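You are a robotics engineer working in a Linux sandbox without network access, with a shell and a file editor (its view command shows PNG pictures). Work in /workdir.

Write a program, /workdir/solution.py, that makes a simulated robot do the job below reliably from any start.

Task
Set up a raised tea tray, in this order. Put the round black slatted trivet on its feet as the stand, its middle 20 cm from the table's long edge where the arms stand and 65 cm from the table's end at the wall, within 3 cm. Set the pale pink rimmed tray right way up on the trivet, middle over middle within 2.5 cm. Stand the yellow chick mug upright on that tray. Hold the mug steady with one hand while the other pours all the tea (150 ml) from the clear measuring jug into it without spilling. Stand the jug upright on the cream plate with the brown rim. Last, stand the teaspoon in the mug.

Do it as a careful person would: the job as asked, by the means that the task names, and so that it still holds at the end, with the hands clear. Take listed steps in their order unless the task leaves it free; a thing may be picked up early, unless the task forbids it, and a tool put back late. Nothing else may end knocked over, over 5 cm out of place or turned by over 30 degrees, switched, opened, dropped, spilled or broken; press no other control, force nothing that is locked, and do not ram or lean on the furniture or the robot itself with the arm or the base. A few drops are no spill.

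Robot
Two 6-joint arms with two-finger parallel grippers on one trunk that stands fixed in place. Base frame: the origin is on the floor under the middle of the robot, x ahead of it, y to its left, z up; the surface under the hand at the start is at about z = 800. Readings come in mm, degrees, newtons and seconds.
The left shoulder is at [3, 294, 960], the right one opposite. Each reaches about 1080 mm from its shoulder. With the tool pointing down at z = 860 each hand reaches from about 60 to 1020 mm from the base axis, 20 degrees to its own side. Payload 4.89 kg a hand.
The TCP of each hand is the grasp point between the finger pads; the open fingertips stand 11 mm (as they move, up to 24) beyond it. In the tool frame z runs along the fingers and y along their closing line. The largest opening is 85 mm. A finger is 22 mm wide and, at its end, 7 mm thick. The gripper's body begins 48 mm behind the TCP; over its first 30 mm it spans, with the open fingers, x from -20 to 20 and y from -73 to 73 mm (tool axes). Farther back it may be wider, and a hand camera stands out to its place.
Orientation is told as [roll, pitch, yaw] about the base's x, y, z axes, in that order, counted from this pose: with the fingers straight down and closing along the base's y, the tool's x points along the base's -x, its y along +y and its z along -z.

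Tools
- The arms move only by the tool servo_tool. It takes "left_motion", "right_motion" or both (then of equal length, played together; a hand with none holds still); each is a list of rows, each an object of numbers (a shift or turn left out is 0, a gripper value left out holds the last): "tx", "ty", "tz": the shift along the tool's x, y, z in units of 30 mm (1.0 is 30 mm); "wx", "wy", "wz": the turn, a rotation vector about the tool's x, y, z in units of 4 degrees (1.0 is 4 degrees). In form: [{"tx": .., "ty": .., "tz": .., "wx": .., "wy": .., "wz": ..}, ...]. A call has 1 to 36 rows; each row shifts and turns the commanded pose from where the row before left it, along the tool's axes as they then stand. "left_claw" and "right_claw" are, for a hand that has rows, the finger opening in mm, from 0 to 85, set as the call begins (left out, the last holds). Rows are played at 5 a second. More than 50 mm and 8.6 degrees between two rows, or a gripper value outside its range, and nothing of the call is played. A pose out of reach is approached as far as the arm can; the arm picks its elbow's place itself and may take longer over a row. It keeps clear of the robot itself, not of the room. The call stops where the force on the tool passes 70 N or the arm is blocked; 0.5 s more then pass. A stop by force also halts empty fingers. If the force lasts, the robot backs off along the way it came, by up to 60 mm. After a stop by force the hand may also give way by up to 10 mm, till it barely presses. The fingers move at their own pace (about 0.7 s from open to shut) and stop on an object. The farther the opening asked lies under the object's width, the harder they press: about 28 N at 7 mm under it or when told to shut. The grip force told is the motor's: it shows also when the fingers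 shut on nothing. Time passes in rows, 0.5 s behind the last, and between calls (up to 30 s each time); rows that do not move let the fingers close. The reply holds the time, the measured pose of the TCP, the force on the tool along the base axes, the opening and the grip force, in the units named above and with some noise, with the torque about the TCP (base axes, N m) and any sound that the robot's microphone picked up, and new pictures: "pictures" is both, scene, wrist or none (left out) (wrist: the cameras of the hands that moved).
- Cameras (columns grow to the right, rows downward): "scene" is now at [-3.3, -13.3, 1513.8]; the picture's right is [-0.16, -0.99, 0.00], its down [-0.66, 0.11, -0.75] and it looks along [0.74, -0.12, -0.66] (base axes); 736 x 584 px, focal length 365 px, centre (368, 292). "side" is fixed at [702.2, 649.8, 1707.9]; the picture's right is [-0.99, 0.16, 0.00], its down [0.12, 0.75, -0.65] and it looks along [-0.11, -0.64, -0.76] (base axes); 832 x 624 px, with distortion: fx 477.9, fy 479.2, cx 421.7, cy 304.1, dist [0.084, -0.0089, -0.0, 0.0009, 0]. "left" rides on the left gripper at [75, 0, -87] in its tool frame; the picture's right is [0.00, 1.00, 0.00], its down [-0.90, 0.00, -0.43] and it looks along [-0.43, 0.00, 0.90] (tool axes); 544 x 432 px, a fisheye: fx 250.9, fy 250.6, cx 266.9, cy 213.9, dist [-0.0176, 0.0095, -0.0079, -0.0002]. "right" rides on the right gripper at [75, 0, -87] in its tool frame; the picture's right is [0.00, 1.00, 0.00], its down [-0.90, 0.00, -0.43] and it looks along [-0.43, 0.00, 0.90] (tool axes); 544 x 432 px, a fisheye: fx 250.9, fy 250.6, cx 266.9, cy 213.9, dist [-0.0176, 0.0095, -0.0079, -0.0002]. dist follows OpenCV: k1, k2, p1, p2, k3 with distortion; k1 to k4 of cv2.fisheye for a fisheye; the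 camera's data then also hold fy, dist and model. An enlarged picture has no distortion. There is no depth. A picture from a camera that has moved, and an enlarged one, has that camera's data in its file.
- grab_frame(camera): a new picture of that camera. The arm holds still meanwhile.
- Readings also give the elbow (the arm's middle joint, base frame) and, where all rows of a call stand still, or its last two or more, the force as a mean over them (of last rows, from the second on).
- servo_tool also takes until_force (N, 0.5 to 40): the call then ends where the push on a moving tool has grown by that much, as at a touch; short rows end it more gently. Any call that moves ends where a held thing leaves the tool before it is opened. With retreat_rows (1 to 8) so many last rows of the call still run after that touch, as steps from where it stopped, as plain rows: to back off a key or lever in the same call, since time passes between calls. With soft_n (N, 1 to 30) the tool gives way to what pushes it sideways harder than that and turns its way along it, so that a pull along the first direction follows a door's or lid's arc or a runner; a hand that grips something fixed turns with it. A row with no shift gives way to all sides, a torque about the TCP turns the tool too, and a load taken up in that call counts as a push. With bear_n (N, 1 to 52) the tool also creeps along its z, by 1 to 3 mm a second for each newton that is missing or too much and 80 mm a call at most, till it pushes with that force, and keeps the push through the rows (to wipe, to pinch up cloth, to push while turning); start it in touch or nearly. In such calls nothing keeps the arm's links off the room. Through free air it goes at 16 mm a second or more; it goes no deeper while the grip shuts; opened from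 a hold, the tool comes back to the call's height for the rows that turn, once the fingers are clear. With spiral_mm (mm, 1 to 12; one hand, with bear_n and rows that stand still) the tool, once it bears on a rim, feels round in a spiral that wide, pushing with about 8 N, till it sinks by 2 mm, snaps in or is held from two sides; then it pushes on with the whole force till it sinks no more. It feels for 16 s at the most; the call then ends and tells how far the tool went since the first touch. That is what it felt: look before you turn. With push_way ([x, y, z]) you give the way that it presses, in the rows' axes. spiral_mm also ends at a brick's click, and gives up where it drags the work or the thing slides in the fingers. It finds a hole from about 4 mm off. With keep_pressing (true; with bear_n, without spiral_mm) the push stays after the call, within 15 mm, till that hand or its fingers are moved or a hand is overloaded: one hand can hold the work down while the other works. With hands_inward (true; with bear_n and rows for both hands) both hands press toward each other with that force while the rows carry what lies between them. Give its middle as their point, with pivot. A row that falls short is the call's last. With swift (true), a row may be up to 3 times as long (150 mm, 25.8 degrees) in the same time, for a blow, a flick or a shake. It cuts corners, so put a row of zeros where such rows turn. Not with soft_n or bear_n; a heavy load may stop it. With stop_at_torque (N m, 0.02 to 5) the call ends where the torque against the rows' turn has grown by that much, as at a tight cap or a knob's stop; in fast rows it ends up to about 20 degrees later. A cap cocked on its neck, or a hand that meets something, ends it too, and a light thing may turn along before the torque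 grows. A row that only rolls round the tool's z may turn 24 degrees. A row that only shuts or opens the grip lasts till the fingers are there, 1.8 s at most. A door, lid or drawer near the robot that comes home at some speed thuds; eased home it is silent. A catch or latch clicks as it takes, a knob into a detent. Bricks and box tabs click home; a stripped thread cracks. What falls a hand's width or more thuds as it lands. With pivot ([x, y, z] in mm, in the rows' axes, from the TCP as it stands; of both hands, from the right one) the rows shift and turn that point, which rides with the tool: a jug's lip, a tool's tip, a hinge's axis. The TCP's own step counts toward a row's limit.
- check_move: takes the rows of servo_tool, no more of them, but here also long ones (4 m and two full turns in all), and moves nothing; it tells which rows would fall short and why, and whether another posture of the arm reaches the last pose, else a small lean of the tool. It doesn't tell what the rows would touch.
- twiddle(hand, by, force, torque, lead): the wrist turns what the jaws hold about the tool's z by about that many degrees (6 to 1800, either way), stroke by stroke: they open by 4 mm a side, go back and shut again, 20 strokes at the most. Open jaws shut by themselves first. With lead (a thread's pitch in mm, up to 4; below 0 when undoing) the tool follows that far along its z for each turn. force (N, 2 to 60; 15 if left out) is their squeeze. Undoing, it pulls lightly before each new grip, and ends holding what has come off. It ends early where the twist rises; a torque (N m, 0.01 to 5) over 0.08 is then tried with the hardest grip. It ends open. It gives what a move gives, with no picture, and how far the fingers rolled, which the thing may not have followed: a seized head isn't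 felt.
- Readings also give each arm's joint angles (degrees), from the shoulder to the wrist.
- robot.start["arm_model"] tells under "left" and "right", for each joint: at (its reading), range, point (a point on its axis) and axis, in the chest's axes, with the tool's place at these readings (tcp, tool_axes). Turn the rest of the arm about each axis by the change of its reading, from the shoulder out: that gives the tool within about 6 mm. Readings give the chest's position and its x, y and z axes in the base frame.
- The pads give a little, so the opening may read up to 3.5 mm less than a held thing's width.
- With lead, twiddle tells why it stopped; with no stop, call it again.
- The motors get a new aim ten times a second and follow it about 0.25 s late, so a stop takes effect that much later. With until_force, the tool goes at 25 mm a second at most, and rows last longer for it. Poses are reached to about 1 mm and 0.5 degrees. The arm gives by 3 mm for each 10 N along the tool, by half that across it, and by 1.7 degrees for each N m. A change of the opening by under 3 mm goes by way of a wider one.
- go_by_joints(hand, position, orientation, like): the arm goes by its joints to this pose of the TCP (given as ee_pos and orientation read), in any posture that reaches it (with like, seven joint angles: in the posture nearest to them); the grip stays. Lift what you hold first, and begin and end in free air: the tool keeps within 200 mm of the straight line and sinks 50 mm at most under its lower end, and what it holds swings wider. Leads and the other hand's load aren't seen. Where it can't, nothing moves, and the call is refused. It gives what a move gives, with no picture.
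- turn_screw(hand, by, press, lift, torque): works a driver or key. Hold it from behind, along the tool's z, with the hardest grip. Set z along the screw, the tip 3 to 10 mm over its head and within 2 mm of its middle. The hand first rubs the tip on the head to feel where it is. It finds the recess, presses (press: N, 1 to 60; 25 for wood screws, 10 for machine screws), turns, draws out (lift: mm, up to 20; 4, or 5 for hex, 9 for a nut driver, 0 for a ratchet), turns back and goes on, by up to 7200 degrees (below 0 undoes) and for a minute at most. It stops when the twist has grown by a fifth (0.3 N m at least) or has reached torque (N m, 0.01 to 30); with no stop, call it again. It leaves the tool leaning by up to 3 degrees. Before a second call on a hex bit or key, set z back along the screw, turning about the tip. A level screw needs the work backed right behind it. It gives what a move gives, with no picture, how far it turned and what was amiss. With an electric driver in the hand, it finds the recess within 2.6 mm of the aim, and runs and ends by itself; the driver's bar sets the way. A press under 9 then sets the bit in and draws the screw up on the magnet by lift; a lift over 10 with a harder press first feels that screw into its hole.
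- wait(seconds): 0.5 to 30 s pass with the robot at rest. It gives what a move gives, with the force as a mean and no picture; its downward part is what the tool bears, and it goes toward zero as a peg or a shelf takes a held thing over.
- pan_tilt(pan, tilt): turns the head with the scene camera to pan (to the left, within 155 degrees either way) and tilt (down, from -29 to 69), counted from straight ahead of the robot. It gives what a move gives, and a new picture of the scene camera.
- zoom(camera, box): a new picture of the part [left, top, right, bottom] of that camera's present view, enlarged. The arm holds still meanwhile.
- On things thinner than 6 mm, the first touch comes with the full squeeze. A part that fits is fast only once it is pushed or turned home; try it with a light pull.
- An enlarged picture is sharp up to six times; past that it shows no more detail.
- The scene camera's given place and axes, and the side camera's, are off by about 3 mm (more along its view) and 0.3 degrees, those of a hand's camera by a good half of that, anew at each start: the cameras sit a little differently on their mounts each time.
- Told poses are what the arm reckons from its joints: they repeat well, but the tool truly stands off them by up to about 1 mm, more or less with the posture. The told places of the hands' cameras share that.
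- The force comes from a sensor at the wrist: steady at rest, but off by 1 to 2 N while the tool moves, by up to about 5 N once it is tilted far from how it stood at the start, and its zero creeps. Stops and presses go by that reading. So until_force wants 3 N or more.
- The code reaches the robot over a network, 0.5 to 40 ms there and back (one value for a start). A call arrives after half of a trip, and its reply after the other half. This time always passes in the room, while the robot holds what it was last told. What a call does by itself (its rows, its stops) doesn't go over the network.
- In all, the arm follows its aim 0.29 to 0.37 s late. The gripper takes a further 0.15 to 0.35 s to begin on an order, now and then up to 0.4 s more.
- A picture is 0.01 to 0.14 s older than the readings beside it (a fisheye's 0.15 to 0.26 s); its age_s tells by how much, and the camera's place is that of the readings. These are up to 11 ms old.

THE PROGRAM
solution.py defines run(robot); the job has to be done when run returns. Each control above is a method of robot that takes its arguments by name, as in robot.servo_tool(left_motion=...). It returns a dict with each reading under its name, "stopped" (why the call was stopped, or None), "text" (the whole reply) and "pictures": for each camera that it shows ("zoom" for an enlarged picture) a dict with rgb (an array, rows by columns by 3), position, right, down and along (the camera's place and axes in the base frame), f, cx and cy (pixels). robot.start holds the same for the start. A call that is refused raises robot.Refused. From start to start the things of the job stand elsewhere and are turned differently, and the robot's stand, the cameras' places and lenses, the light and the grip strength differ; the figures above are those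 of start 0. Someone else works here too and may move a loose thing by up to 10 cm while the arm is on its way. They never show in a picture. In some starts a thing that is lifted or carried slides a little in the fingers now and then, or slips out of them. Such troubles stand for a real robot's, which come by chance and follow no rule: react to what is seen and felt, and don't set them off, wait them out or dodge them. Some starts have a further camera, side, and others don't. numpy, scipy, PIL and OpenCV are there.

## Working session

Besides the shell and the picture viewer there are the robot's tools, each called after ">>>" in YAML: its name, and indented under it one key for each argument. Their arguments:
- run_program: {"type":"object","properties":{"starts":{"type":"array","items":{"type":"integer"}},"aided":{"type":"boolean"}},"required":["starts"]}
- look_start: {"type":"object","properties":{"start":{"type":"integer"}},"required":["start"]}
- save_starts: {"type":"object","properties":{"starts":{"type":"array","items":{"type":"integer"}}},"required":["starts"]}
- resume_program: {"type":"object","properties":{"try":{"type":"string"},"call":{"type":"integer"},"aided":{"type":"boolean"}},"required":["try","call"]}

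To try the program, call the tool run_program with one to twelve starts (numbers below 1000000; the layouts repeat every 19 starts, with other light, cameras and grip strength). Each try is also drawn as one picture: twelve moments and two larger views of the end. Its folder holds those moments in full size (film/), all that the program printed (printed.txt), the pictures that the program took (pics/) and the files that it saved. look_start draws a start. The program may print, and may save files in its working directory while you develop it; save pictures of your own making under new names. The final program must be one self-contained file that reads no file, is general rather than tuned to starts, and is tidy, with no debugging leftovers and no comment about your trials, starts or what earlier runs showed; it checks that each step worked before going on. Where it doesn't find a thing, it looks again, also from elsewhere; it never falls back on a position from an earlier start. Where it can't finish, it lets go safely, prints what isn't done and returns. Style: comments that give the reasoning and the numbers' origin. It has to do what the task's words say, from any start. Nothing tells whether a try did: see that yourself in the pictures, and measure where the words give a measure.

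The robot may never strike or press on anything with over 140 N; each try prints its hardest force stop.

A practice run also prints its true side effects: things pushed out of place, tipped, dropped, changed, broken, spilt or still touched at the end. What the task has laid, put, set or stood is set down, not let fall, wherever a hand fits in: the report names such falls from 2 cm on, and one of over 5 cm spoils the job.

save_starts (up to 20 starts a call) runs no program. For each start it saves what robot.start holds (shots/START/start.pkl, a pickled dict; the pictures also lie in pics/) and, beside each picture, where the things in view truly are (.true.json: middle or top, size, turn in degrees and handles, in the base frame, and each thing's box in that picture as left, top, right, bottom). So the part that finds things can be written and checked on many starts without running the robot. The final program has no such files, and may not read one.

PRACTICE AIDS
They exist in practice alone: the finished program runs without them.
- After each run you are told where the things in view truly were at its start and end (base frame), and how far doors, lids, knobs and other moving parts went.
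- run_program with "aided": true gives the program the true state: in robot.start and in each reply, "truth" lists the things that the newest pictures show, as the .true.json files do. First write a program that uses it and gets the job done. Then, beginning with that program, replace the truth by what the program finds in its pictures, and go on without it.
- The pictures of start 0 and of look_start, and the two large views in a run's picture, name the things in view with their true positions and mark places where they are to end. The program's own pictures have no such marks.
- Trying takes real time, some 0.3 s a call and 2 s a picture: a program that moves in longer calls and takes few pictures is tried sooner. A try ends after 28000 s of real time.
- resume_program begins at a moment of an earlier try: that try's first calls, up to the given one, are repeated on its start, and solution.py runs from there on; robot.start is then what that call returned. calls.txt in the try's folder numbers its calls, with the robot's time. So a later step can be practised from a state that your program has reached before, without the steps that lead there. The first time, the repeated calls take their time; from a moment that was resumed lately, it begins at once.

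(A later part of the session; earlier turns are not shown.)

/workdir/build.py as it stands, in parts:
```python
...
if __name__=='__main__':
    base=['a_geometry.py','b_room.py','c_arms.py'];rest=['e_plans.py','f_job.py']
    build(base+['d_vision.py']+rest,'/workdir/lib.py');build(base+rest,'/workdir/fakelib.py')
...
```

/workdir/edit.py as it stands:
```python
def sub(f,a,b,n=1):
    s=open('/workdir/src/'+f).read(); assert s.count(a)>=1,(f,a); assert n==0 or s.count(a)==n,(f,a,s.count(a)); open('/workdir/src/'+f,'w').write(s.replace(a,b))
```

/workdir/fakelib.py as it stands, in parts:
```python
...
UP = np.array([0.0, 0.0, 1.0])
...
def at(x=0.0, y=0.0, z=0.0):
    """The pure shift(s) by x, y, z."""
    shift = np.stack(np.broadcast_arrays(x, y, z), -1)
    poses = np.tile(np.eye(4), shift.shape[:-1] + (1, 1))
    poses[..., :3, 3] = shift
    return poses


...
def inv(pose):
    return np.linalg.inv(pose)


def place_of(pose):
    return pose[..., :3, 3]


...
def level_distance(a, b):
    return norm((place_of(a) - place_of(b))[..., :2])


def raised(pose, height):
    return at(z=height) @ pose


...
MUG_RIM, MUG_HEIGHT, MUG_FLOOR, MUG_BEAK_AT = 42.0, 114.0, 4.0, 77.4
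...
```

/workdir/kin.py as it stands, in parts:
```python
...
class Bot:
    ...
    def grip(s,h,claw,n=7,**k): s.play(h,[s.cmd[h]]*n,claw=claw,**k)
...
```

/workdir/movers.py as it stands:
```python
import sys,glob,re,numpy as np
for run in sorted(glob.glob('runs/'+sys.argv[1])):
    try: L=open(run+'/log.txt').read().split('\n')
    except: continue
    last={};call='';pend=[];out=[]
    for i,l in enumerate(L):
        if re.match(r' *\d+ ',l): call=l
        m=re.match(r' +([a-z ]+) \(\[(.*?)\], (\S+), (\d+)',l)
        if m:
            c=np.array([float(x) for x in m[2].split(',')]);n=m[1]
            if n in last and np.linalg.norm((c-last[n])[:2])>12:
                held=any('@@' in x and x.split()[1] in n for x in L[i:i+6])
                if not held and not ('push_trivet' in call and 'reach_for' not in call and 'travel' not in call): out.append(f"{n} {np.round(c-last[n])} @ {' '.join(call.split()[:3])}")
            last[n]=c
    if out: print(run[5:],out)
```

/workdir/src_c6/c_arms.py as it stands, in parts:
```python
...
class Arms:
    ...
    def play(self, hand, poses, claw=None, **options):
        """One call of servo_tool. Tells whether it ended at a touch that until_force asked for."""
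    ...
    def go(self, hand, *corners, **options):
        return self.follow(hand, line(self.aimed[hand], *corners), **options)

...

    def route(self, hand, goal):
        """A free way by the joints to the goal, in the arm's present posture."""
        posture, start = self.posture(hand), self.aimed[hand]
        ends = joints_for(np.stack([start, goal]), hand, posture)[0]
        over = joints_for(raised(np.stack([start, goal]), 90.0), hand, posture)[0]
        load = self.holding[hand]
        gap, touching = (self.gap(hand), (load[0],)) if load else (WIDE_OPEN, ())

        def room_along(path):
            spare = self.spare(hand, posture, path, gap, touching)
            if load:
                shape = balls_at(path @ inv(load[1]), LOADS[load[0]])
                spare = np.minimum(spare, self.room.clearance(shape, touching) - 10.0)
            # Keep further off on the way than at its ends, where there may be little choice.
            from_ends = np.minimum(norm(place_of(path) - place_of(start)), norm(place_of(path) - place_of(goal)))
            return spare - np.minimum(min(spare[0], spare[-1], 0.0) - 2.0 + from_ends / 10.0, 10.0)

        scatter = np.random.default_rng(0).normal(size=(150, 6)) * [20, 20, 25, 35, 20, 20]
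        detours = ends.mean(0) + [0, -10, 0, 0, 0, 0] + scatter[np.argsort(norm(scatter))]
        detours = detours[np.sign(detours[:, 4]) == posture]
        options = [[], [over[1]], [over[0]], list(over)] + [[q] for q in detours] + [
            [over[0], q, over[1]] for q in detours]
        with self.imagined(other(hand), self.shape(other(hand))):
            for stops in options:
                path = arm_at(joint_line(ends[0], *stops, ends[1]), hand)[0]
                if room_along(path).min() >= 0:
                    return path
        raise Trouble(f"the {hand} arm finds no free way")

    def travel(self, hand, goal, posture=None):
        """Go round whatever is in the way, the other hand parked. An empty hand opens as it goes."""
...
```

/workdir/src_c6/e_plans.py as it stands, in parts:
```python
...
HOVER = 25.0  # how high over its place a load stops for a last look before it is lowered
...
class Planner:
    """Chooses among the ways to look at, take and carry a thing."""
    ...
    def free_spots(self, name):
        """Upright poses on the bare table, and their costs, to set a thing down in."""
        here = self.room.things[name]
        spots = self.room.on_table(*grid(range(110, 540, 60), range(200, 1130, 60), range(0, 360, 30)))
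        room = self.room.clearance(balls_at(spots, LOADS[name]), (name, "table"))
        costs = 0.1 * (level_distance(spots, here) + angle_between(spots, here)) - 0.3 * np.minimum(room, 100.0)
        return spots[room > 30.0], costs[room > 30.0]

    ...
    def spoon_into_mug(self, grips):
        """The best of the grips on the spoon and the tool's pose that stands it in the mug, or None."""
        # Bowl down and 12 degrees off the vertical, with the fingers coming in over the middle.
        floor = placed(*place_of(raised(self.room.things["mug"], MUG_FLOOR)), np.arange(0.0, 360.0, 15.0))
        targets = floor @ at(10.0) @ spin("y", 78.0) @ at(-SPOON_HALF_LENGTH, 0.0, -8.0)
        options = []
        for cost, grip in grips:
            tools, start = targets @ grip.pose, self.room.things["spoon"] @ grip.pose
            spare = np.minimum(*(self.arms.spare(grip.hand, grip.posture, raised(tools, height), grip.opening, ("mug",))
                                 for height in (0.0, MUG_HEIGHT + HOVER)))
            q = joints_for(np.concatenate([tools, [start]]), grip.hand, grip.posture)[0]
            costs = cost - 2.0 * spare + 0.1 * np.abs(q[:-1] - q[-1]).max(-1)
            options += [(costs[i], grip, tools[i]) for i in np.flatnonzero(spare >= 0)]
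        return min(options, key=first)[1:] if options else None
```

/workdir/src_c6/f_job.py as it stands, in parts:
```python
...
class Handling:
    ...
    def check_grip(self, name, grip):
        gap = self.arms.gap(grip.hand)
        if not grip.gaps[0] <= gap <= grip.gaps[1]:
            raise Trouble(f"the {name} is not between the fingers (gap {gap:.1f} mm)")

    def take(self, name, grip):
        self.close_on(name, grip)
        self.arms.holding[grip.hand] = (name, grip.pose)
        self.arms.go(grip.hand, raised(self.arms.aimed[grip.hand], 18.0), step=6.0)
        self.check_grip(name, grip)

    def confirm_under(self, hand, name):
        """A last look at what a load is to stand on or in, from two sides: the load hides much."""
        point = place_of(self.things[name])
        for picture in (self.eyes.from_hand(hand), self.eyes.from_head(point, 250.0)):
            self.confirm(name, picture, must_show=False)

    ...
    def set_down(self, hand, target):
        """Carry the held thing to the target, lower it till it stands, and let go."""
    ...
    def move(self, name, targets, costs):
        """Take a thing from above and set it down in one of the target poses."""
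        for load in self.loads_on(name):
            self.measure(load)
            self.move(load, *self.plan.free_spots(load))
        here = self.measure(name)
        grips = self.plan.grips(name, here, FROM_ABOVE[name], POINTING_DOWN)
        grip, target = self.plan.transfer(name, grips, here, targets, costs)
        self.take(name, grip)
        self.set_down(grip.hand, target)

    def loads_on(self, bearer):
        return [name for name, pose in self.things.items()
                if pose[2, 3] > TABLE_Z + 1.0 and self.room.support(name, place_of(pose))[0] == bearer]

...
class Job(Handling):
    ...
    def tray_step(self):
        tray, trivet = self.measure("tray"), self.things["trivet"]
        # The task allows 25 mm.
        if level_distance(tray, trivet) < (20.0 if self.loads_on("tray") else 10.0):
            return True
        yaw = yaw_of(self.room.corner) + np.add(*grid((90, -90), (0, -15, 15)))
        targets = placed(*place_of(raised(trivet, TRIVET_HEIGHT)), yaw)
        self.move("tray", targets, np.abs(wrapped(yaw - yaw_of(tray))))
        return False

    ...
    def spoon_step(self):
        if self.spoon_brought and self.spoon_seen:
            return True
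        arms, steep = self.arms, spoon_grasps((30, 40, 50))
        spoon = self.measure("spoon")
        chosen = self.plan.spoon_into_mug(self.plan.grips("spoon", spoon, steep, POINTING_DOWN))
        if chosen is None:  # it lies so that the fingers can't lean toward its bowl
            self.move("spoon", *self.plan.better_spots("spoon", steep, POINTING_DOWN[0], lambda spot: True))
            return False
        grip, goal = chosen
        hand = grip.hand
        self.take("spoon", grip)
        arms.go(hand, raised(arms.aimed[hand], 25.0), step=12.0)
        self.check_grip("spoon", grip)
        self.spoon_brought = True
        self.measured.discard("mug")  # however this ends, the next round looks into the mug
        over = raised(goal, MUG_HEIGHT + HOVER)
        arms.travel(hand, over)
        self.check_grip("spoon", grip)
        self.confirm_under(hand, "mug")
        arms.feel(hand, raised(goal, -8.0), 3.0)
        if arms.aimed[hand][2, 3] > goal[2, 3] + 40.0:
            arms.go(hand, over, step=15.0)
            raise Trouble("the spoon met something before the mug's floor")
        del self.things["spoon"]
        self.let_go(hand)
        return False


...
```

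View /workdir/view/b.png

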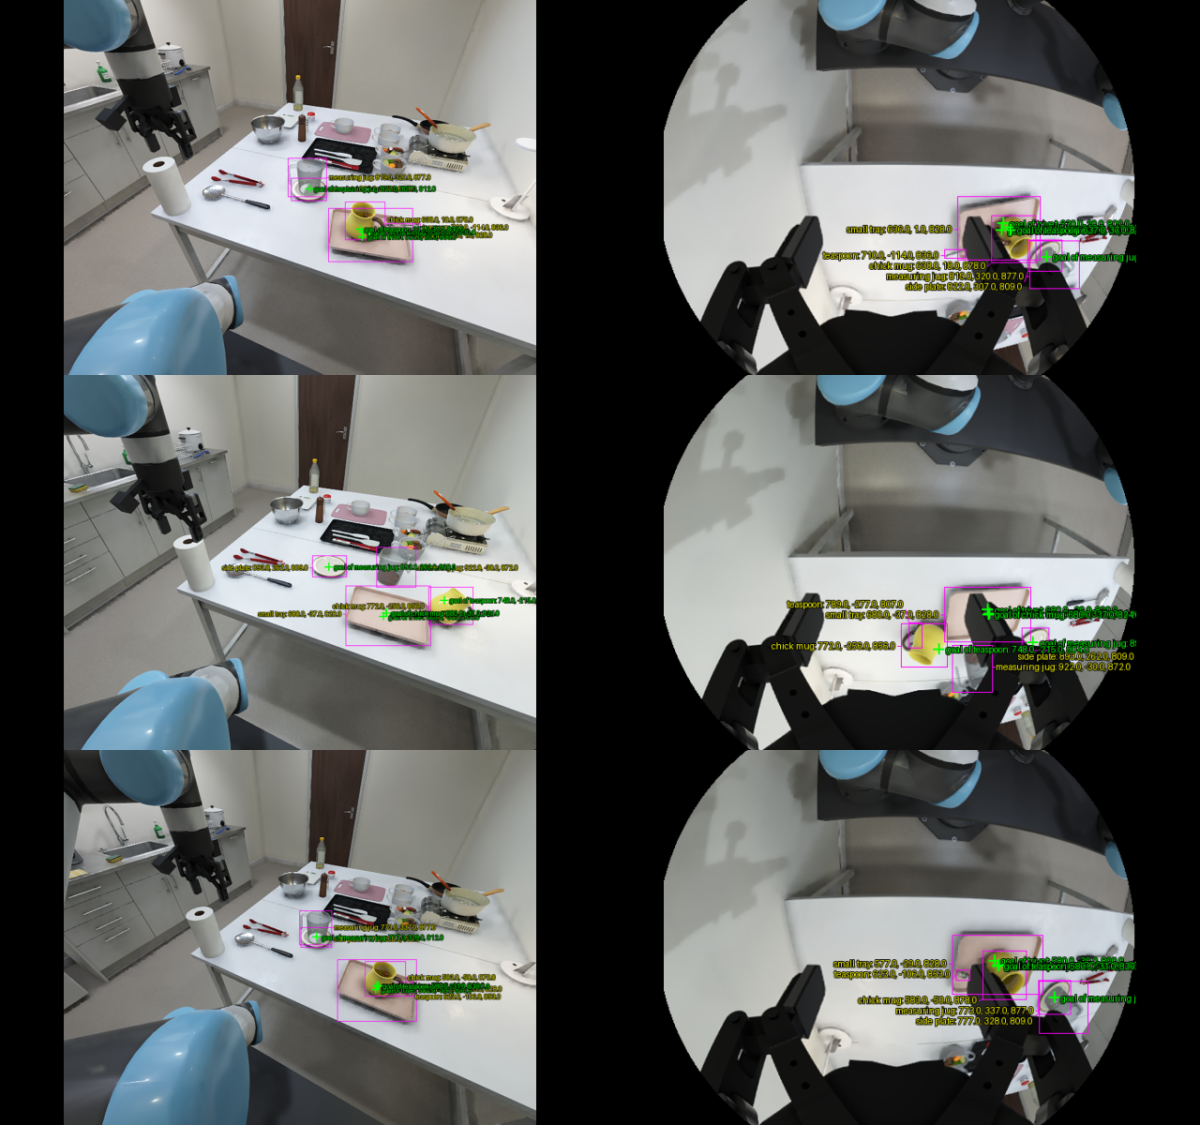

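```bash
cd /workdir && python movers.py '023*' | cut -c1-250; for s in 0 2 7; do echo == $s; grep -E "recheck (mug|tray) .*\] (False|True at)" runs/023_start$s/log.txt | cut -c1-200; done; grep -n -A60 "tray>move>set_down>carry" runs/023_start2/log.txt | grep -E "small tray|locate tray|trivet \(" | head -8 | cut -c1-160
```

```text
023_start0 ['small tray [ 13. -25.  12.] @ 73 154.7 mug>move>set_down>carry>set_fingers']
023_start2 ['chick mug [-77. -21.   0.] @ 62 122.2 mug>move>take>close_on>travel', 'teaspoon [ 32. -33.   0.] @ 79 155.2 mug>move>set_down>carry>set_fingers']
023_start6 ['trivet [ 35. -59.   0.] @ 15 29.9 trivet>push_trivet>reach_for>feel']
023_start7 ['chick mug [-93. -31.   0.] @ 67 138.7 mug>move>take>close_on>reach_for>feel']
== 0
      ## recheck mug [0.18 0.  ] False False known at [704.2, -95.5, 821.0] yaw -150.0 err 2.5 mm -95.6 deg
      ## recheck tray [0.15 0.53] False at [635.3, 2.0, 818.0] yaw 96.9 err 3.7 mm -0.1 deg known at [632.4, 25.4, 818.0] yaw -90.8 err 24.3 mm 172.2 deg
      ## recheck tray [0.27 0.56] False at [635.2, -1.0, 818.0] yaw -81.8 err 3.5 mm 179.2 deg known at [640.9, 14.5, 818.0] yaw -85.9 err 13.9 mm 175.1 deg
== 2
      ## recheck mug [0.08 0.64] False at [801.5, -447.9, 800.0] yaw -16.9 err 0.8 mm -0.5 deg known at [878.8, -427.3, 800.0] yaw -15.0 err 80.6 mm 1.4 deg
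      ## recheck mug [0.21 0.25] False False known at [752.1, -226.7, 800.0] yaw 148.1 err 17.4 mm -137.5 deg
      ## recheck mug [0.15 0.4 ] False at [772.9, -250.1, 800.0] yaw -33.8 err 14.5 mm 40.6 deg known at [760.0, -228.4, 800.0] yaw -98.8 err 13.2 mm -24.3 deg
== 7
      ## recheck mug [0.03 0.46] False at [686.5, -533.7, 800.0] yaw 115.0 err 0.7 mm -0.6 deg known at [781.3, -504.6, 800.0] yaw 111.9 err 98.5 mm -3.7 deg
75-        small tray ([635.0, -165.0, 852.0], 90.0, 4, [834.0, 870.0])
78-        small tray ([635.0, -166.0, 824.0], 91.0, 5, [799.0, 848.0])
87-      ## locate tray 0.71 at [637.1, -163.7, 813.3] yaw -89.5 err 3.1 mm 179.5 deg
99-        small tray ([638.0, -166.0, 824.0], 90.0, 6, [799.0, 848.0])
101-        small tray ([638.0, -166.0, 834.0], 90.0, 7, [804.0, 864.0])
105-        small tray ([679.0, -35.0, 845.0], 90.0, 4, [827.0, 863.0])
109-        small tray ([679.0, -35.0, 845.0], 90.0, 4, [827.0, 864.0])
114-        small tray ([680.0, -34.0, 828.0], 90.0, 0, [818.0, 838.0])
```

```bash
cd /workdir && grep -n -E "small tray|locate tray|locate trivet|trivet \(|locate spoon|teaspoon \(|STOP" runs/023_start0/log.txt | sed -E 's/ F\[.*STOP/ STOP/' | cut -c1-170 | sed -n '8,90p'
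```

```text
26:      ## locate tray None
27:      ## locate tray None
34:      ## locate spoon 0.72 at [837.2, -84.5, 800.0] yaw -174.4 err 0.9 mm 1.6 deg
35:      ## locate spoon 0.72 at [836.2, -82.2, 800.0] yaw -175.1 err 3.4 mm 0.9 deg
36:      ## locate spoon None
39:      ## locate trivet 0.56 at [506.4, 70.7, 800.0] yaw 0.0 err 1.8 mm 96.0 deg
50:        trivet ([628.0, 24.0, 809.0], -95.0, 0, [800.0, 818.0])
55:      ## locate trivet 0.66 at [628.0, 25.1, 800.0] yaw 0.0 err 1.1 mm 95.0 deg
59:      ## locate tray 0.72 at [579.2, -466.5, 800.0] yaw -90.2 err 3.5 mm 179.8 deg
71:        small tray ([581.0, -463.0, 810.0], 90.0, 0, [800.0, 820.0])
73:        small tray ([580.0, -464.0, 819.0], 89.0, 5, [799.0, 839.0])
76:        small tray ([620.0, -66.0, 849.0], 89.0, 6, [828.0, 870.0])
79:        small tray ([619.0, -67.0, 828.0], 89.0, 7, [798.0, 857.0])
88:      ## locate tray 0.72 at [621.9, -65.5, 816.8] yaw -91.5 err 3.3 mm 179.5 deg
100:        small tray ([623.0, -68.0, 828.0], 88.0, 7, [799.0, 856.0])
102:        small tray ([623.0, -67.0, 836.0], 88.0, 8, [800.0, 871.0])
105:        small tray ([629.0, 25.0, 844.0], 90.0, 5, [826.0, 863.0])
109:        small tray ([629.0, 24.0, 844.0], 90.0, 5, [826.0, 863.0])
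113: 56  115.0 tray>move>set_down>feel r n11 [526.2, 26.0, 848.6] [-15.1, -0.2, 89.6] STOP stopped in row 10 (right hand): touch
114:        small tray ([630.0, 25.0, 828.0], 90.0, 0, [818.0, 838.0])
121:      ## locate tray 0.71 at [632.4, 25.4, 818.0] yaw -90.8 err 2.4 mm 179.2 deg
145:        small tray ([643.0, 0.0, 840.0], 95.0, 11, [796.0, 883.0])
183:        small tray ([642.0, 0.0, 839.0], 95.0, 10, [799.0, 879.0])
186:        small tray ([639.0, 2.0, 828.0], 97.0, 0, [818.0, 838.0])
205:107  213.2 release>put_back>set_down>feel r n11 [737.2, -69.4, 938.7] [-0.6, -0.1, -56.8] STOP stopped in row 9 (right hand): touch
206:        small tray ([641.0, 0.0, 838.0], 97.0, 9, [801.0, 875.0])
210:        small tray ([641.0, -1.0, 840.0], 97.0, 11, [797.0, 884.0])
216:      ## locate tray None
224:      ## locate tray None
225:      ## locate tray None
226:      ## locate tray None
229:      ## locate tray 0.52 at [640.9, 14.5, 818.0] yaw -85.9 err 15.5 mm 177.1 deg
243:        small tray ([641.0, -1.0, 840.0], 98.0, 11, [797.0, 884.0])
246:        small tray ([638.0, 1.0, 828.0], 99.0, 0, [818.0, 838.0])
265:140  265.7 release>put_back>set_down>feel r n11 [735.0, -64.3, 935.6] [0.3, -0.1, -39.9] STOP stopped in row 10 (right hand): touch
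266:        small tray ([640.0, -2.0, 840.0], 98.0, 11, [797.0, 883.0])
270:        small tray ([640.0, -2.0, 840.0], 99.0, 11, [797.0, 883.0])
276:      ## locate tray None
284:      ## locate tray None
285:      ## locate tray None
286:      ## locate tray None
289:      ## locate tray 0.54 at [640.1, 15.3, 818.0] yaw -84.6 err 17.3 mm 176.4 deg
302:        small tray ([641.0, -1.0, 840.0], 97.0, 11, [797.0, 883.0])
305:        small tray ([639.0, 1.0, 828.0], 98.0, 0, [818.0, 838.0])
314:169  312.4 mug>move>set_down>feel r n11 [677.3, 28.8, 948.4] [0.0, 0.1, -69.6] STOP stopped in row 6 (right hand): touch
350:189  362.9 pour>move>set_down>feel l n11 [843.6, 132.7, 940.3] [4.3, -19.7, -106.4] STOP stopped in row 10 (left hand): touch
425:227  468.2 jug>set_down>feel l n11 [787.9, 395.8, 916.6] [-0.9, 75.2, -165.4] STOP stopped in row 9 (left hand): touch
448:      ## locate spoon 0.48 at [833.6, -84.9, 800.0] yaw -175.9 err 4.4 mm 0.1 deg
459:249  523.5 spoon>move>take>close_on>feel l n7 [859.5, -81.9, 825.9] [-0.2, 19.8, -176.0] STOP stopped in row 5 (left hand): touch
462:        teaspoon ([838.0, -84.0, 807.0], -176.0, 0, [800.0, 814.0])
464:        teaspoon ([838.0, -84.0, 824.0], -176.0, 0, [817.0, 831.0])
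467:        teaspoon ([663.0, -248.0, 832.0], -180.0, 1, [825.0, 840.0])
469:254  536.2 spoon>move>set_down>feel l n11 [685.3, -247.1, 826.6] [0.1, 19.9, 180.0] STOP stopped in row 10 (left hand): touch
470:        teaspoon ([664.0, -247.0, 807.0], 180.0, 1, [800.0, 814.0])
473:        teaspoon ([664.0, -247.0, 807.0], 180.0, 0, [800.0, 814.0])
478:      ## locate spoon 0.52 at [658.9, -246.6, 800.0] yaw 179.9 err 5.1 mm -0.1 deg
490:267  567.7 spoon>take>close_on>feel r n7 [690.9, -244.7, 825.3] [-0.3, 39.8, -0.3] STOP stopped in row 6 (right hand): touch
493:        teaspoon ([664.0, -245.0, 807.0], -179.0, 6, [799.0, 816.0])
495:        teaspoon ([664.0, -245.0, 825.0], -179.0, 6, [817.0, 834.0])
498:        teaspoon ([664.0, -245.0, 850.0], -179.0, 6, [842.0, 859.0])
501:        teaspoon ([679.0, -39.0, 1028.0], -175.0, 63, [962.0, 1094.0])
504:        teaspoon ([709.0, -115.0, 837.0], 108.0, 11, [816.0, 857.0])
517:      ## locate spoon 0.46 at [706.4, -122.1, 800.0] yaw 105.8 err 7.5 mm -2.2 deg
520:      ## locate spoon 0.60 at [705.9, -110.9, 800.0] yaw 109.5 err 5.1 mm 1.5 deg
528:288  609.7 spoon>move>take>close_on>reach_for>feel r n9 [711.8, -142.2, 858.7] [12.5, -9.5, -72.4] STOP stopped in row 6 (right hand): touch
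529:        small tray ([638.0, 0.0, 828.0], 99.0, 0, [818.0, 838.0])
531:        teaspoon ([711.0, -115.0, 836.0], 109.0, 10, [817.0, 856.0])
533:        teaspoon ([711.0, -115.0, 836.0], 109.0, 10, [817.0, 855.0])
535:        teaspoon ([711.0, -115.0, 836.0], 109.0, 10, [818.0, 855.0])
538:      ## locate spoon 0.43 at [709.1, -115.9, 800.0] yaw 109.1 err 2.1 mm 0.1 deg
550:      ## locate spoon 0.47 at [716.5, -118.3, 800.0] yaw 114.4 err 6.4 mm 5.4 deg
556:307  644.2 spoon>take>close_on>reach_for>feel r n9 [732.6, -153.3, 850.3] [0.2, 50.0, -65.7] STOP stopped in row 6 (right hand): touch
557:        small tray ([637.0, 0.0, 828.0], 100.0, 0, [817.0, 840.0])
559:        teaspoon ([711.0, -114.0, 836.0], 110.0, 9, [818.0, 854.0])
561:        small tray ([637.0, 0.0, 828.0], 100.0, 0, [818.0, 839.0])
563:        teaspoon ([711.0, -114.0, 836.0], 110.0, 10, [818.0, 855.0])
565:        small tray ([636.0, 1.0, 828.0], 100.0, 0, [818.0, 838.0])
567:        teaspoon ([710.0, -114.0, 836.0], 110.0, 10, [818.0, 855.0])
570:      ## locate spoon 0.61 at [704.1, -108.2, 800.0] yaw 109.9 err 8.3 mm -0.1 deg
```

```bash
cd /workdir && python - <<'EOF'
from edit import sub
sub('e_plans.py','''        return min(options, key=first)[1:] if options else None
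''','''        return min(options, key=first)[1:] if options else None

    def spoon_way(self, grip, goal):
        """The tool's stops on the way from where the spoon lay to over its place in the mug.

        Level, the spoon has only the last few mm of the fingertips to hold it; hanging, it has the
        length of its handle. So it is turned bowl down low over the bare table, not over the tray.
        """
        spots, costs = self.free_spots("spoon")
        low = at(*(place_of(spots) - place_of(self.room.things["mug"]) + 35.0 * UP).T) @ goal
        high, over = raised(low, MUG_HEIGHT), raised(goal, MUG_HEIGHT + HOVER)
        spare = np.minimum(*(self.arms.spare(grip.hand, grip.posture, tools, grip.opening, ("spoon",))
                             for tools in (low, high)))
        best = np.argmin(np.where(spare > 15.0, costs, np.inf))
        return [low[best], high[best], over] if spare[best] > 15.0 else [over]
''')
sub('f_job.py','''        self.check_grip("spoon", grip)
        self.spoon_brought = True
        self.measured.discard("mug")  # however this ends, the next round looks into the mug
        over = raised(goal, MUG_HEIGHT + HOVER)
        arms.travel(hand, over)
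        self.check_grip("spoon", grip)
        self.confirm_under(hand, "mug")
''','''        self.check_grip("spoon", grip)
        self.spoon_brought = True
        self.measured.discard("mug")  # however this ends, the next round looks into the mug
        stops = self.plan.spoon_way(grip, goal)
        for stop in stops:
            arms.travel(hand, stop)
            self.check_grip("spoon", grip)
        self.confirm_under(hand, "mug")
''')
sub('f_job.py','arms.go(hand, over, step=15.0)','arms.go(hand, stops[-1], step=15.0)')
sub('f_job.py','''        self.take(name, grip)
        self.set_down(grip.hand, target)
''','''        self.take(name, grip)
        if name in self.loads_on("tray"):  # a load far off the middle may have had it tipped
            self.measured.discard("tray")
        self.set_down(grip.hand, target)
''')
sub('f_job.py','''        # The task allows 25 mm.
        if level_distance(tray, trivet) < (20.0 if''','''        # The task allows 25 mm, and either of the two may be measured 4 mm off.
        if level_distance(tray, trivet) < (17.0 if''')
EOF
python build.py && sed -i 's/def route(self, hand, goal):/def route(self, hand, goal):/' src/c_arms.py && cat > t32.py <<'EOF'
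import fake
from fake import *
W=Planner.spoon_way
def way_(s,grip,goal):
    r=W(s,grip,goal);sp=s.room.things['spoon']
    print('   stops',len(r),'spoon',np.round(place_of(sp)[:2]),'turn at',np.round(place_of(r[0]@inv(grip.pose))),'mug',np.round(place_of(s.room.things['mug'])[:2]));return r
Planner.spoon_way=way_
for s in range(19): play(s)
EOF
python t32.py | grep -v "All steps"
```

```text
   stops 3 spoon [840. -70.] turn at [852. -70. 906.] mug [630.  20.]
0 robot 351s calls 118 cpu 7.3 push tray:r14 mug:r20 jug:l20 mug:r50 jug:l74 spoon:r10 spoon:r50
   stops 3 spoon [ 830. -310.] turn at [ 839. -301.  906.] mug [680.  20.]
1 robot 365s calls 120 cpu 5.4 push tray:r14 mug:r0 jug:r20 mug:r50 jug:l74 spoon:r19 spoon:r50
   stops 3 spoon [ 757. -244.] turn at [ 767. -288.  906.] mug [680. -30.]
2 robot 313s calls 104 cpu 5.3 push tray:r14 mug:r0 jug:l20 mug:r50 jug:l90 spoon:r40
   stops 3 spoon [ 844. -128.] turn at [ 846. -141.  906.] mug [630.  20.]
3 robot 334s calls 107 cpu 4.7 push tray:l17 mug:r29 jug:l4 mug:r50 jug:l90 spoon:r29
   stops 3 spoon [ 832. -280.] turn at [ 843. -188.  906.] mug [630.  70.]
4 robot 318s calls 105 cpu 6.4 push tray:l14 mug:r40 jug:l4 mug:r50 jug:l90 spoon:r40
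   stops 3 spoon [ 908. -161.] turn at [ 896. -201.  906.] mug [680.  20.]
5 robot 295s calls 94 cpu 2.1 push tray:r14 mug:r0 mug:r50 jug:l74 spoon:r29
   stops 3 spoon [ 655. -298.] turn at [587.  52. 906.] mug [380.  70.]
6 robot 315s calls 108 cpu 6.8 push tray:l17 mug:r40 jug:l4 mug:r50 jug:l74 spoon:l40
   stops 3 spoon [ 730. -300.] turn at [ 670. -288.  906.] mug [580. -30.]
7 robot 340s calls 118 cpu 10.6 push tray:r14 mug:r10 jug:r4 mug:r50 jug:l90 spoon:r10 spoon:r29
   stops 3 spoon [ 650. -310.] turn at [ 661. -316.  906.] mug [680.  20.]
8 robot 344s calls 118 cpu 7.4 push tray:l14 mug:r40 jug:r10 mug:r50 jug:l74 spoon:r30 spoon:r29
   stops 3 spoon [ 904. -261.] turn at [ 906. -261.  906.] mug [630.  20.]
9 robot 289s calls 93 cpu 2.2 push tray:l17 mug:r20 mug:r50 jug:l74 spoon:r29
   stops 3 spoon [840. -80.] turn at [852. -80. 906.] mug [630.  70.]
10 robot 355s calls 118 cpu 8.2 push tray:r14 mug:r10 jug:l20 mug:r50 jug:l74 spoon:r10 spoon:r40
   stops 3 spoon [ 670. -360.] turn at [ 681. -366.  906.] mug [580. -30.]
11 robot 348s calls 119 cpu 11.0 push tray:r24 mug:r19 jug:l4 mug:r50 jug:l90 spoon:r10 spoon:r29
   stops 3 spoon [ 840. -130.] turn at [ 852. -130.  906.] mug [630.  20.]
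12 robot 349s calls 118 cpu 6.6 push tray:r14 mug:r19 jug:l10 mug:r50 jug:l90 spoon:r19 spoon:r50
   stops 3 spoon [ 724. -240.] turn at [ 739. -241.  906.] mug [580.  20.]
13 robot 324s calls 106 cpu 6.1 push tray:r14 mug:r10 jug:l4 mug:r50 jug:l90 spoon:r40
   stops 3 spoon [ 900. -240.] turn at [ 649. -234.  906.] mug [630. -30.]
14 robot 360s calls 120 cpu 9.0 push tray:r14 mug:r0 jug:r20 mug:r50 jug:l74 spoon:r10 spoon:r29
   stops 3 spoon [ 790. -310.] turn at [ 664. -239.  906.] mug [580.  20.]
15 robot 346s calls 118 cpu 8.1 push tray:r14 mug:r29 jug:l4 mug:r50 jug:l90 spoon:r0 spoon:r29
   stops 3 spoon [ 770. -310.] turn at [ 779. -319.  906.] mug [680.  20.]
16 robot 359s calls 119 cpu 7.6 push tray:l14 mug:r30 jug:r10 mug:r50 jug:l74 spoon:r19 spoon:r29
   stops 3 spoon [ 944. -174.] turn at [ 843. -192.  906.] mug [630. -30.]
17 robot 328s calls 106 cpu 6.9 push tray:r14 mug:r10 jug:l10 mug:r50 jug:l90 spoon:r50
   stops 3 spoon [ 840. -180.] turn at [ 852. -180.  906.] mug [630. -30.]
18 robot 349s calls 117 cpu 7.9 push tray:r14 mug:r0 jug:r30 mug:r50 jug:l90 spoon:r10 spoon:r50
```

```bash
cd /workdir && for f in src/[a-f]_*.py; do awk -v f=$f 'length>100{print f":"NR": "length}' $f; done | cut -d: -f1 | uniq -c; python -m pyflakes --version; python -m pycodestyle --version; python -m black --version; awk 'length>100' src/[a-f]_*.py
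```

```text
      1 src/a_geometry.py
      5 src/b_room.py
     11 src/c_arms.py
      5 src/d_vision.py
     28 src/e_plans.py
      7 src/f_job.py
    return [np.ravel(axis) for axis in np.meshgrid(*[np.asarray(a, float) for a in axes], indexing="ij")]
    "mug": [(0, 0, 0, 0, 55, 0, MUG_HEIGHT), (68, 0, 10, 0, 9, 20, 102), (13, 59, 0, 0, 14, 35, 80)],
    "tray": balls([(x, y, 10) for x in np.linspace(-135, 135, 7) for y in np.linspace(-93, 93, 5)], 10),
    beside = np.hypot(np.maximum(dx, 0), np.maximum(dy, 0)) + np.minimum(np.maximum(dx, dy), 0) - radius
    apart = np.hypot(np.maximum(beside, 0), np.maximum(over, 0)) + np.minimum(np.maximum(beside, over), 0)
        parts += [prisms_at(pose, PRISMS[name]) for name, pose in self.things.items() if name not in skip]
    legs = [np.linspace(a, b, int(np.abs(b - a).max() / 2.0) + 2)[1:] for a, b in zip(corners, corners[1:])]
    effort = np.maximum(norm(np.diff(place_of(path), axis=0)) / step, angle_between(path[:-1], path[1:]) / turn)
        self.holding = {hand: None for hand in HANDS}  # (name, the tool's pose in the thing's frame)
        return self.shape(hand) if self.gripping[hand] else arm_shape(hand, 1, PARK[hand], WIDE_OPEN)
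        neighbour = np.vstack([self.planned_shape(other(hand)), balls([arm_base(other(hand))], 90.0)])
            palm, fingers = balls_at(poses[i], palm_shape(gap)), balls_at(poses[i], finger_shape(gap))
            from_ends = np.minimum(norm(place_of(path) - place_of(start)), norm(place_of(path) - place_of(goal)))
        """Go round whatever is in the way, the other hand parked. An empty hand opens as it goes."""
        before, after = (np.array([-5.0, -15.0, 100.0, 40.0, 28.0 * sign, 0.0]) for sign in (-posture, posture))
                                                orientation=turn.tolist(), like=np.insert(after, 2, 0.0).tolist())
            if not self.gripping[hand] and norm(place_of(self.aimed[hand]) - place_of(PARK[hand])) > 5.0:
                                                    bar(5, (71, 46), (71, 54))])), 0.3 * RED, 5, 0.7)]
        self.hidden = cv2.resize(np.uint8(hidden), (columns, rows), interpolation=cv2.INTER_NEAREST) > 0
        values = [cv2.remap(image, u[i:i + 30000], v[i:i + 30000], cv2.INTER_LINEAR, borderValue=np.nan)
        return self.picture(self.robot.zoom(camera="scene", box=box.astype(int).ravel().tolist()), "zoom")
        # A camera's given line of sight may be a degree out, which is 18 mm from as far as the head.
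CARRY_HEIGHTS = np.array([22.0, 36.0, 50.0, 65.0, 80.0, 110.0, 150.0])  # the lowest that is free is used
    return placed(0, 0, 0, angle) @ at(radius, 0, height) @ spin("y", flare) @ aim(90.0, lean, flip) @ at(z=-12.0)
    return Grasps(rim_pinch(angle, TRAY_HALF_WIDTH - 2.5, height, 15.0, lean, flip), 2.0 * np.abs(lean), 22.0, (1.0, 9.0))
    return Grasps(rim_pinch(angle, MUG_RIM - 3.0, MUG_HEIGHT - 12.0, 0.0, lean, flip), 0.6 * np.abs(lean), 36.0, (2.0, 14.0))
    return Grasps(rim_pinch(angle, JUG_RIM - 2.0, JUG_HEIGHT - 15.0, 4.0, lean, flip), 0.6 * np.abs(lean), 36.0, (1.0, 12.0))
    return Grasps(at(96.0, 0.0, 104.0) @ aim(heading, lean, True) @ at(z=-9.0), 90.0 - lean, 33.0, (6.0, 18.0))
    return placed(*place_of(mug), heading) @ lip @ spin("y", tilt) @ placed(-JUG_LIP, 0.0, -JUG_HEIGHT, 180.0)
                          self.arms.spare(hand, posture, backed(tools, APPROACH), WIDE_OPEN, touching))
        """The tool's path that takes an upright thing low over the table to the end pose, or None."""
        for bow, turn in [(b, t) for b in (0, 70, -70, 150, -150) for t in (turn, turn - 360.0 * np.sign(turn))]:
            share = np.linspace(0, 1, int(max((norm(leg) + 2 * abs(bow)) / 12.0, abs(turn) / 4.0)) + 2)
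            spots = place_of(start) + np.outer(share, leg) + np.outer(bow * np.sin(np.pi * share), way(heading_of(leg) + 90))
            needed = np.minimum(clear, np.minimum(room[0].max() + away, room[-1].max() + away[::-1]))
            fits = (room >= needed) & (self.arms.spare(grip.hand, grip.posture, layers @ grip.pose, grip.gaps[1], (name,)) >= 0)
            if self.arms.path_spare(grip.hand, grip.posture, path, grip.gaps[1], (name, "table")) >= 0:
            options += [(total[i], grip, targets[i]) for i in np.argsort(np.where(spare >= 0, total, np.inf))[:12]
        spots = self.room.on_table(*grid(range(110, 540, 60), range(200, 1130, 60), range(0, 360, 30)))
        costs = 0.1 * (level_distance(spots, here) + angle_between(spots, here)) - 0.3 * np.minimum(room, 100.0)
        poor = 200.0 + level_distance(spots, spots[good[0]]) + 0.5 * angle_between(spots, spots[good[0]])
        behind = spin("z", askew) @ corners @ aim(0.0, lean, flip) @ at(11.0 - 22.0 * flip, 0.0, -11.0)
            swept = balls_at(line(course, course @ at(length))[1:], balls(ring(82.0, 10.0, 24), 8.0))
                cost = abs(askew[i]) + 2.0 * abs(lean[i]) - 2.0 * spare + self.effort(hand, posture, start)
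        """The ways to pour with these grasps on the jug: (cost, the grasp's index, the jug's poses)."""
                spare = min(room, self.arms.path_spare(hand, posture, path[::3] @ pose, hooks.gaps[1], ("jug",)))
        """The best of the grips on the spoon and the tool's pose that stands it in the mug, or None."""
        floor = placed(*place_of(raised(self.room.things["mug"], MUG_FLOOR)), np.arange(0.0, 360.0, 15.0))
            spare = np.minimum(*(self.arms.spare(grip.hand, grip.posture, raised(tools, height), grip.opening, ("mug",))
        spare = np.minimum(*(self.arms.spare(grip.hand, grip.posture, tools, grip.opening, ("spoon",))
        """Find the table's corner at the wall, somewhere ahead and to the right: two views must agree."""
        """Creep through the stops toward a thing, with a look before each stretch and at the end."""
                if pose[2, 3] > TABLE_Z + 1.0 and self.room.support(name, place_of(pose))[0] == bearer]
        """The trivet is too flat to grip: two open fingers at its edge slide it, and centre it too."""
        with arms.imagined(hold.hand, arm_shape(hold.hand, hold.posture, mug @ hold.pose, hold.opening)):
            self.set_down(hand, self.plan.transfer("jug", grips, self.held_pose(hand), targets, 0.0)[1])
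            self.move("spoon", *self.plan.better_spots("spoon", steep, POINTING_DOWN[0], lambda spot: True))
python3.13: No module named pyflakes
python3.13: No module named pycodestyle
python3.13: No module named black
```

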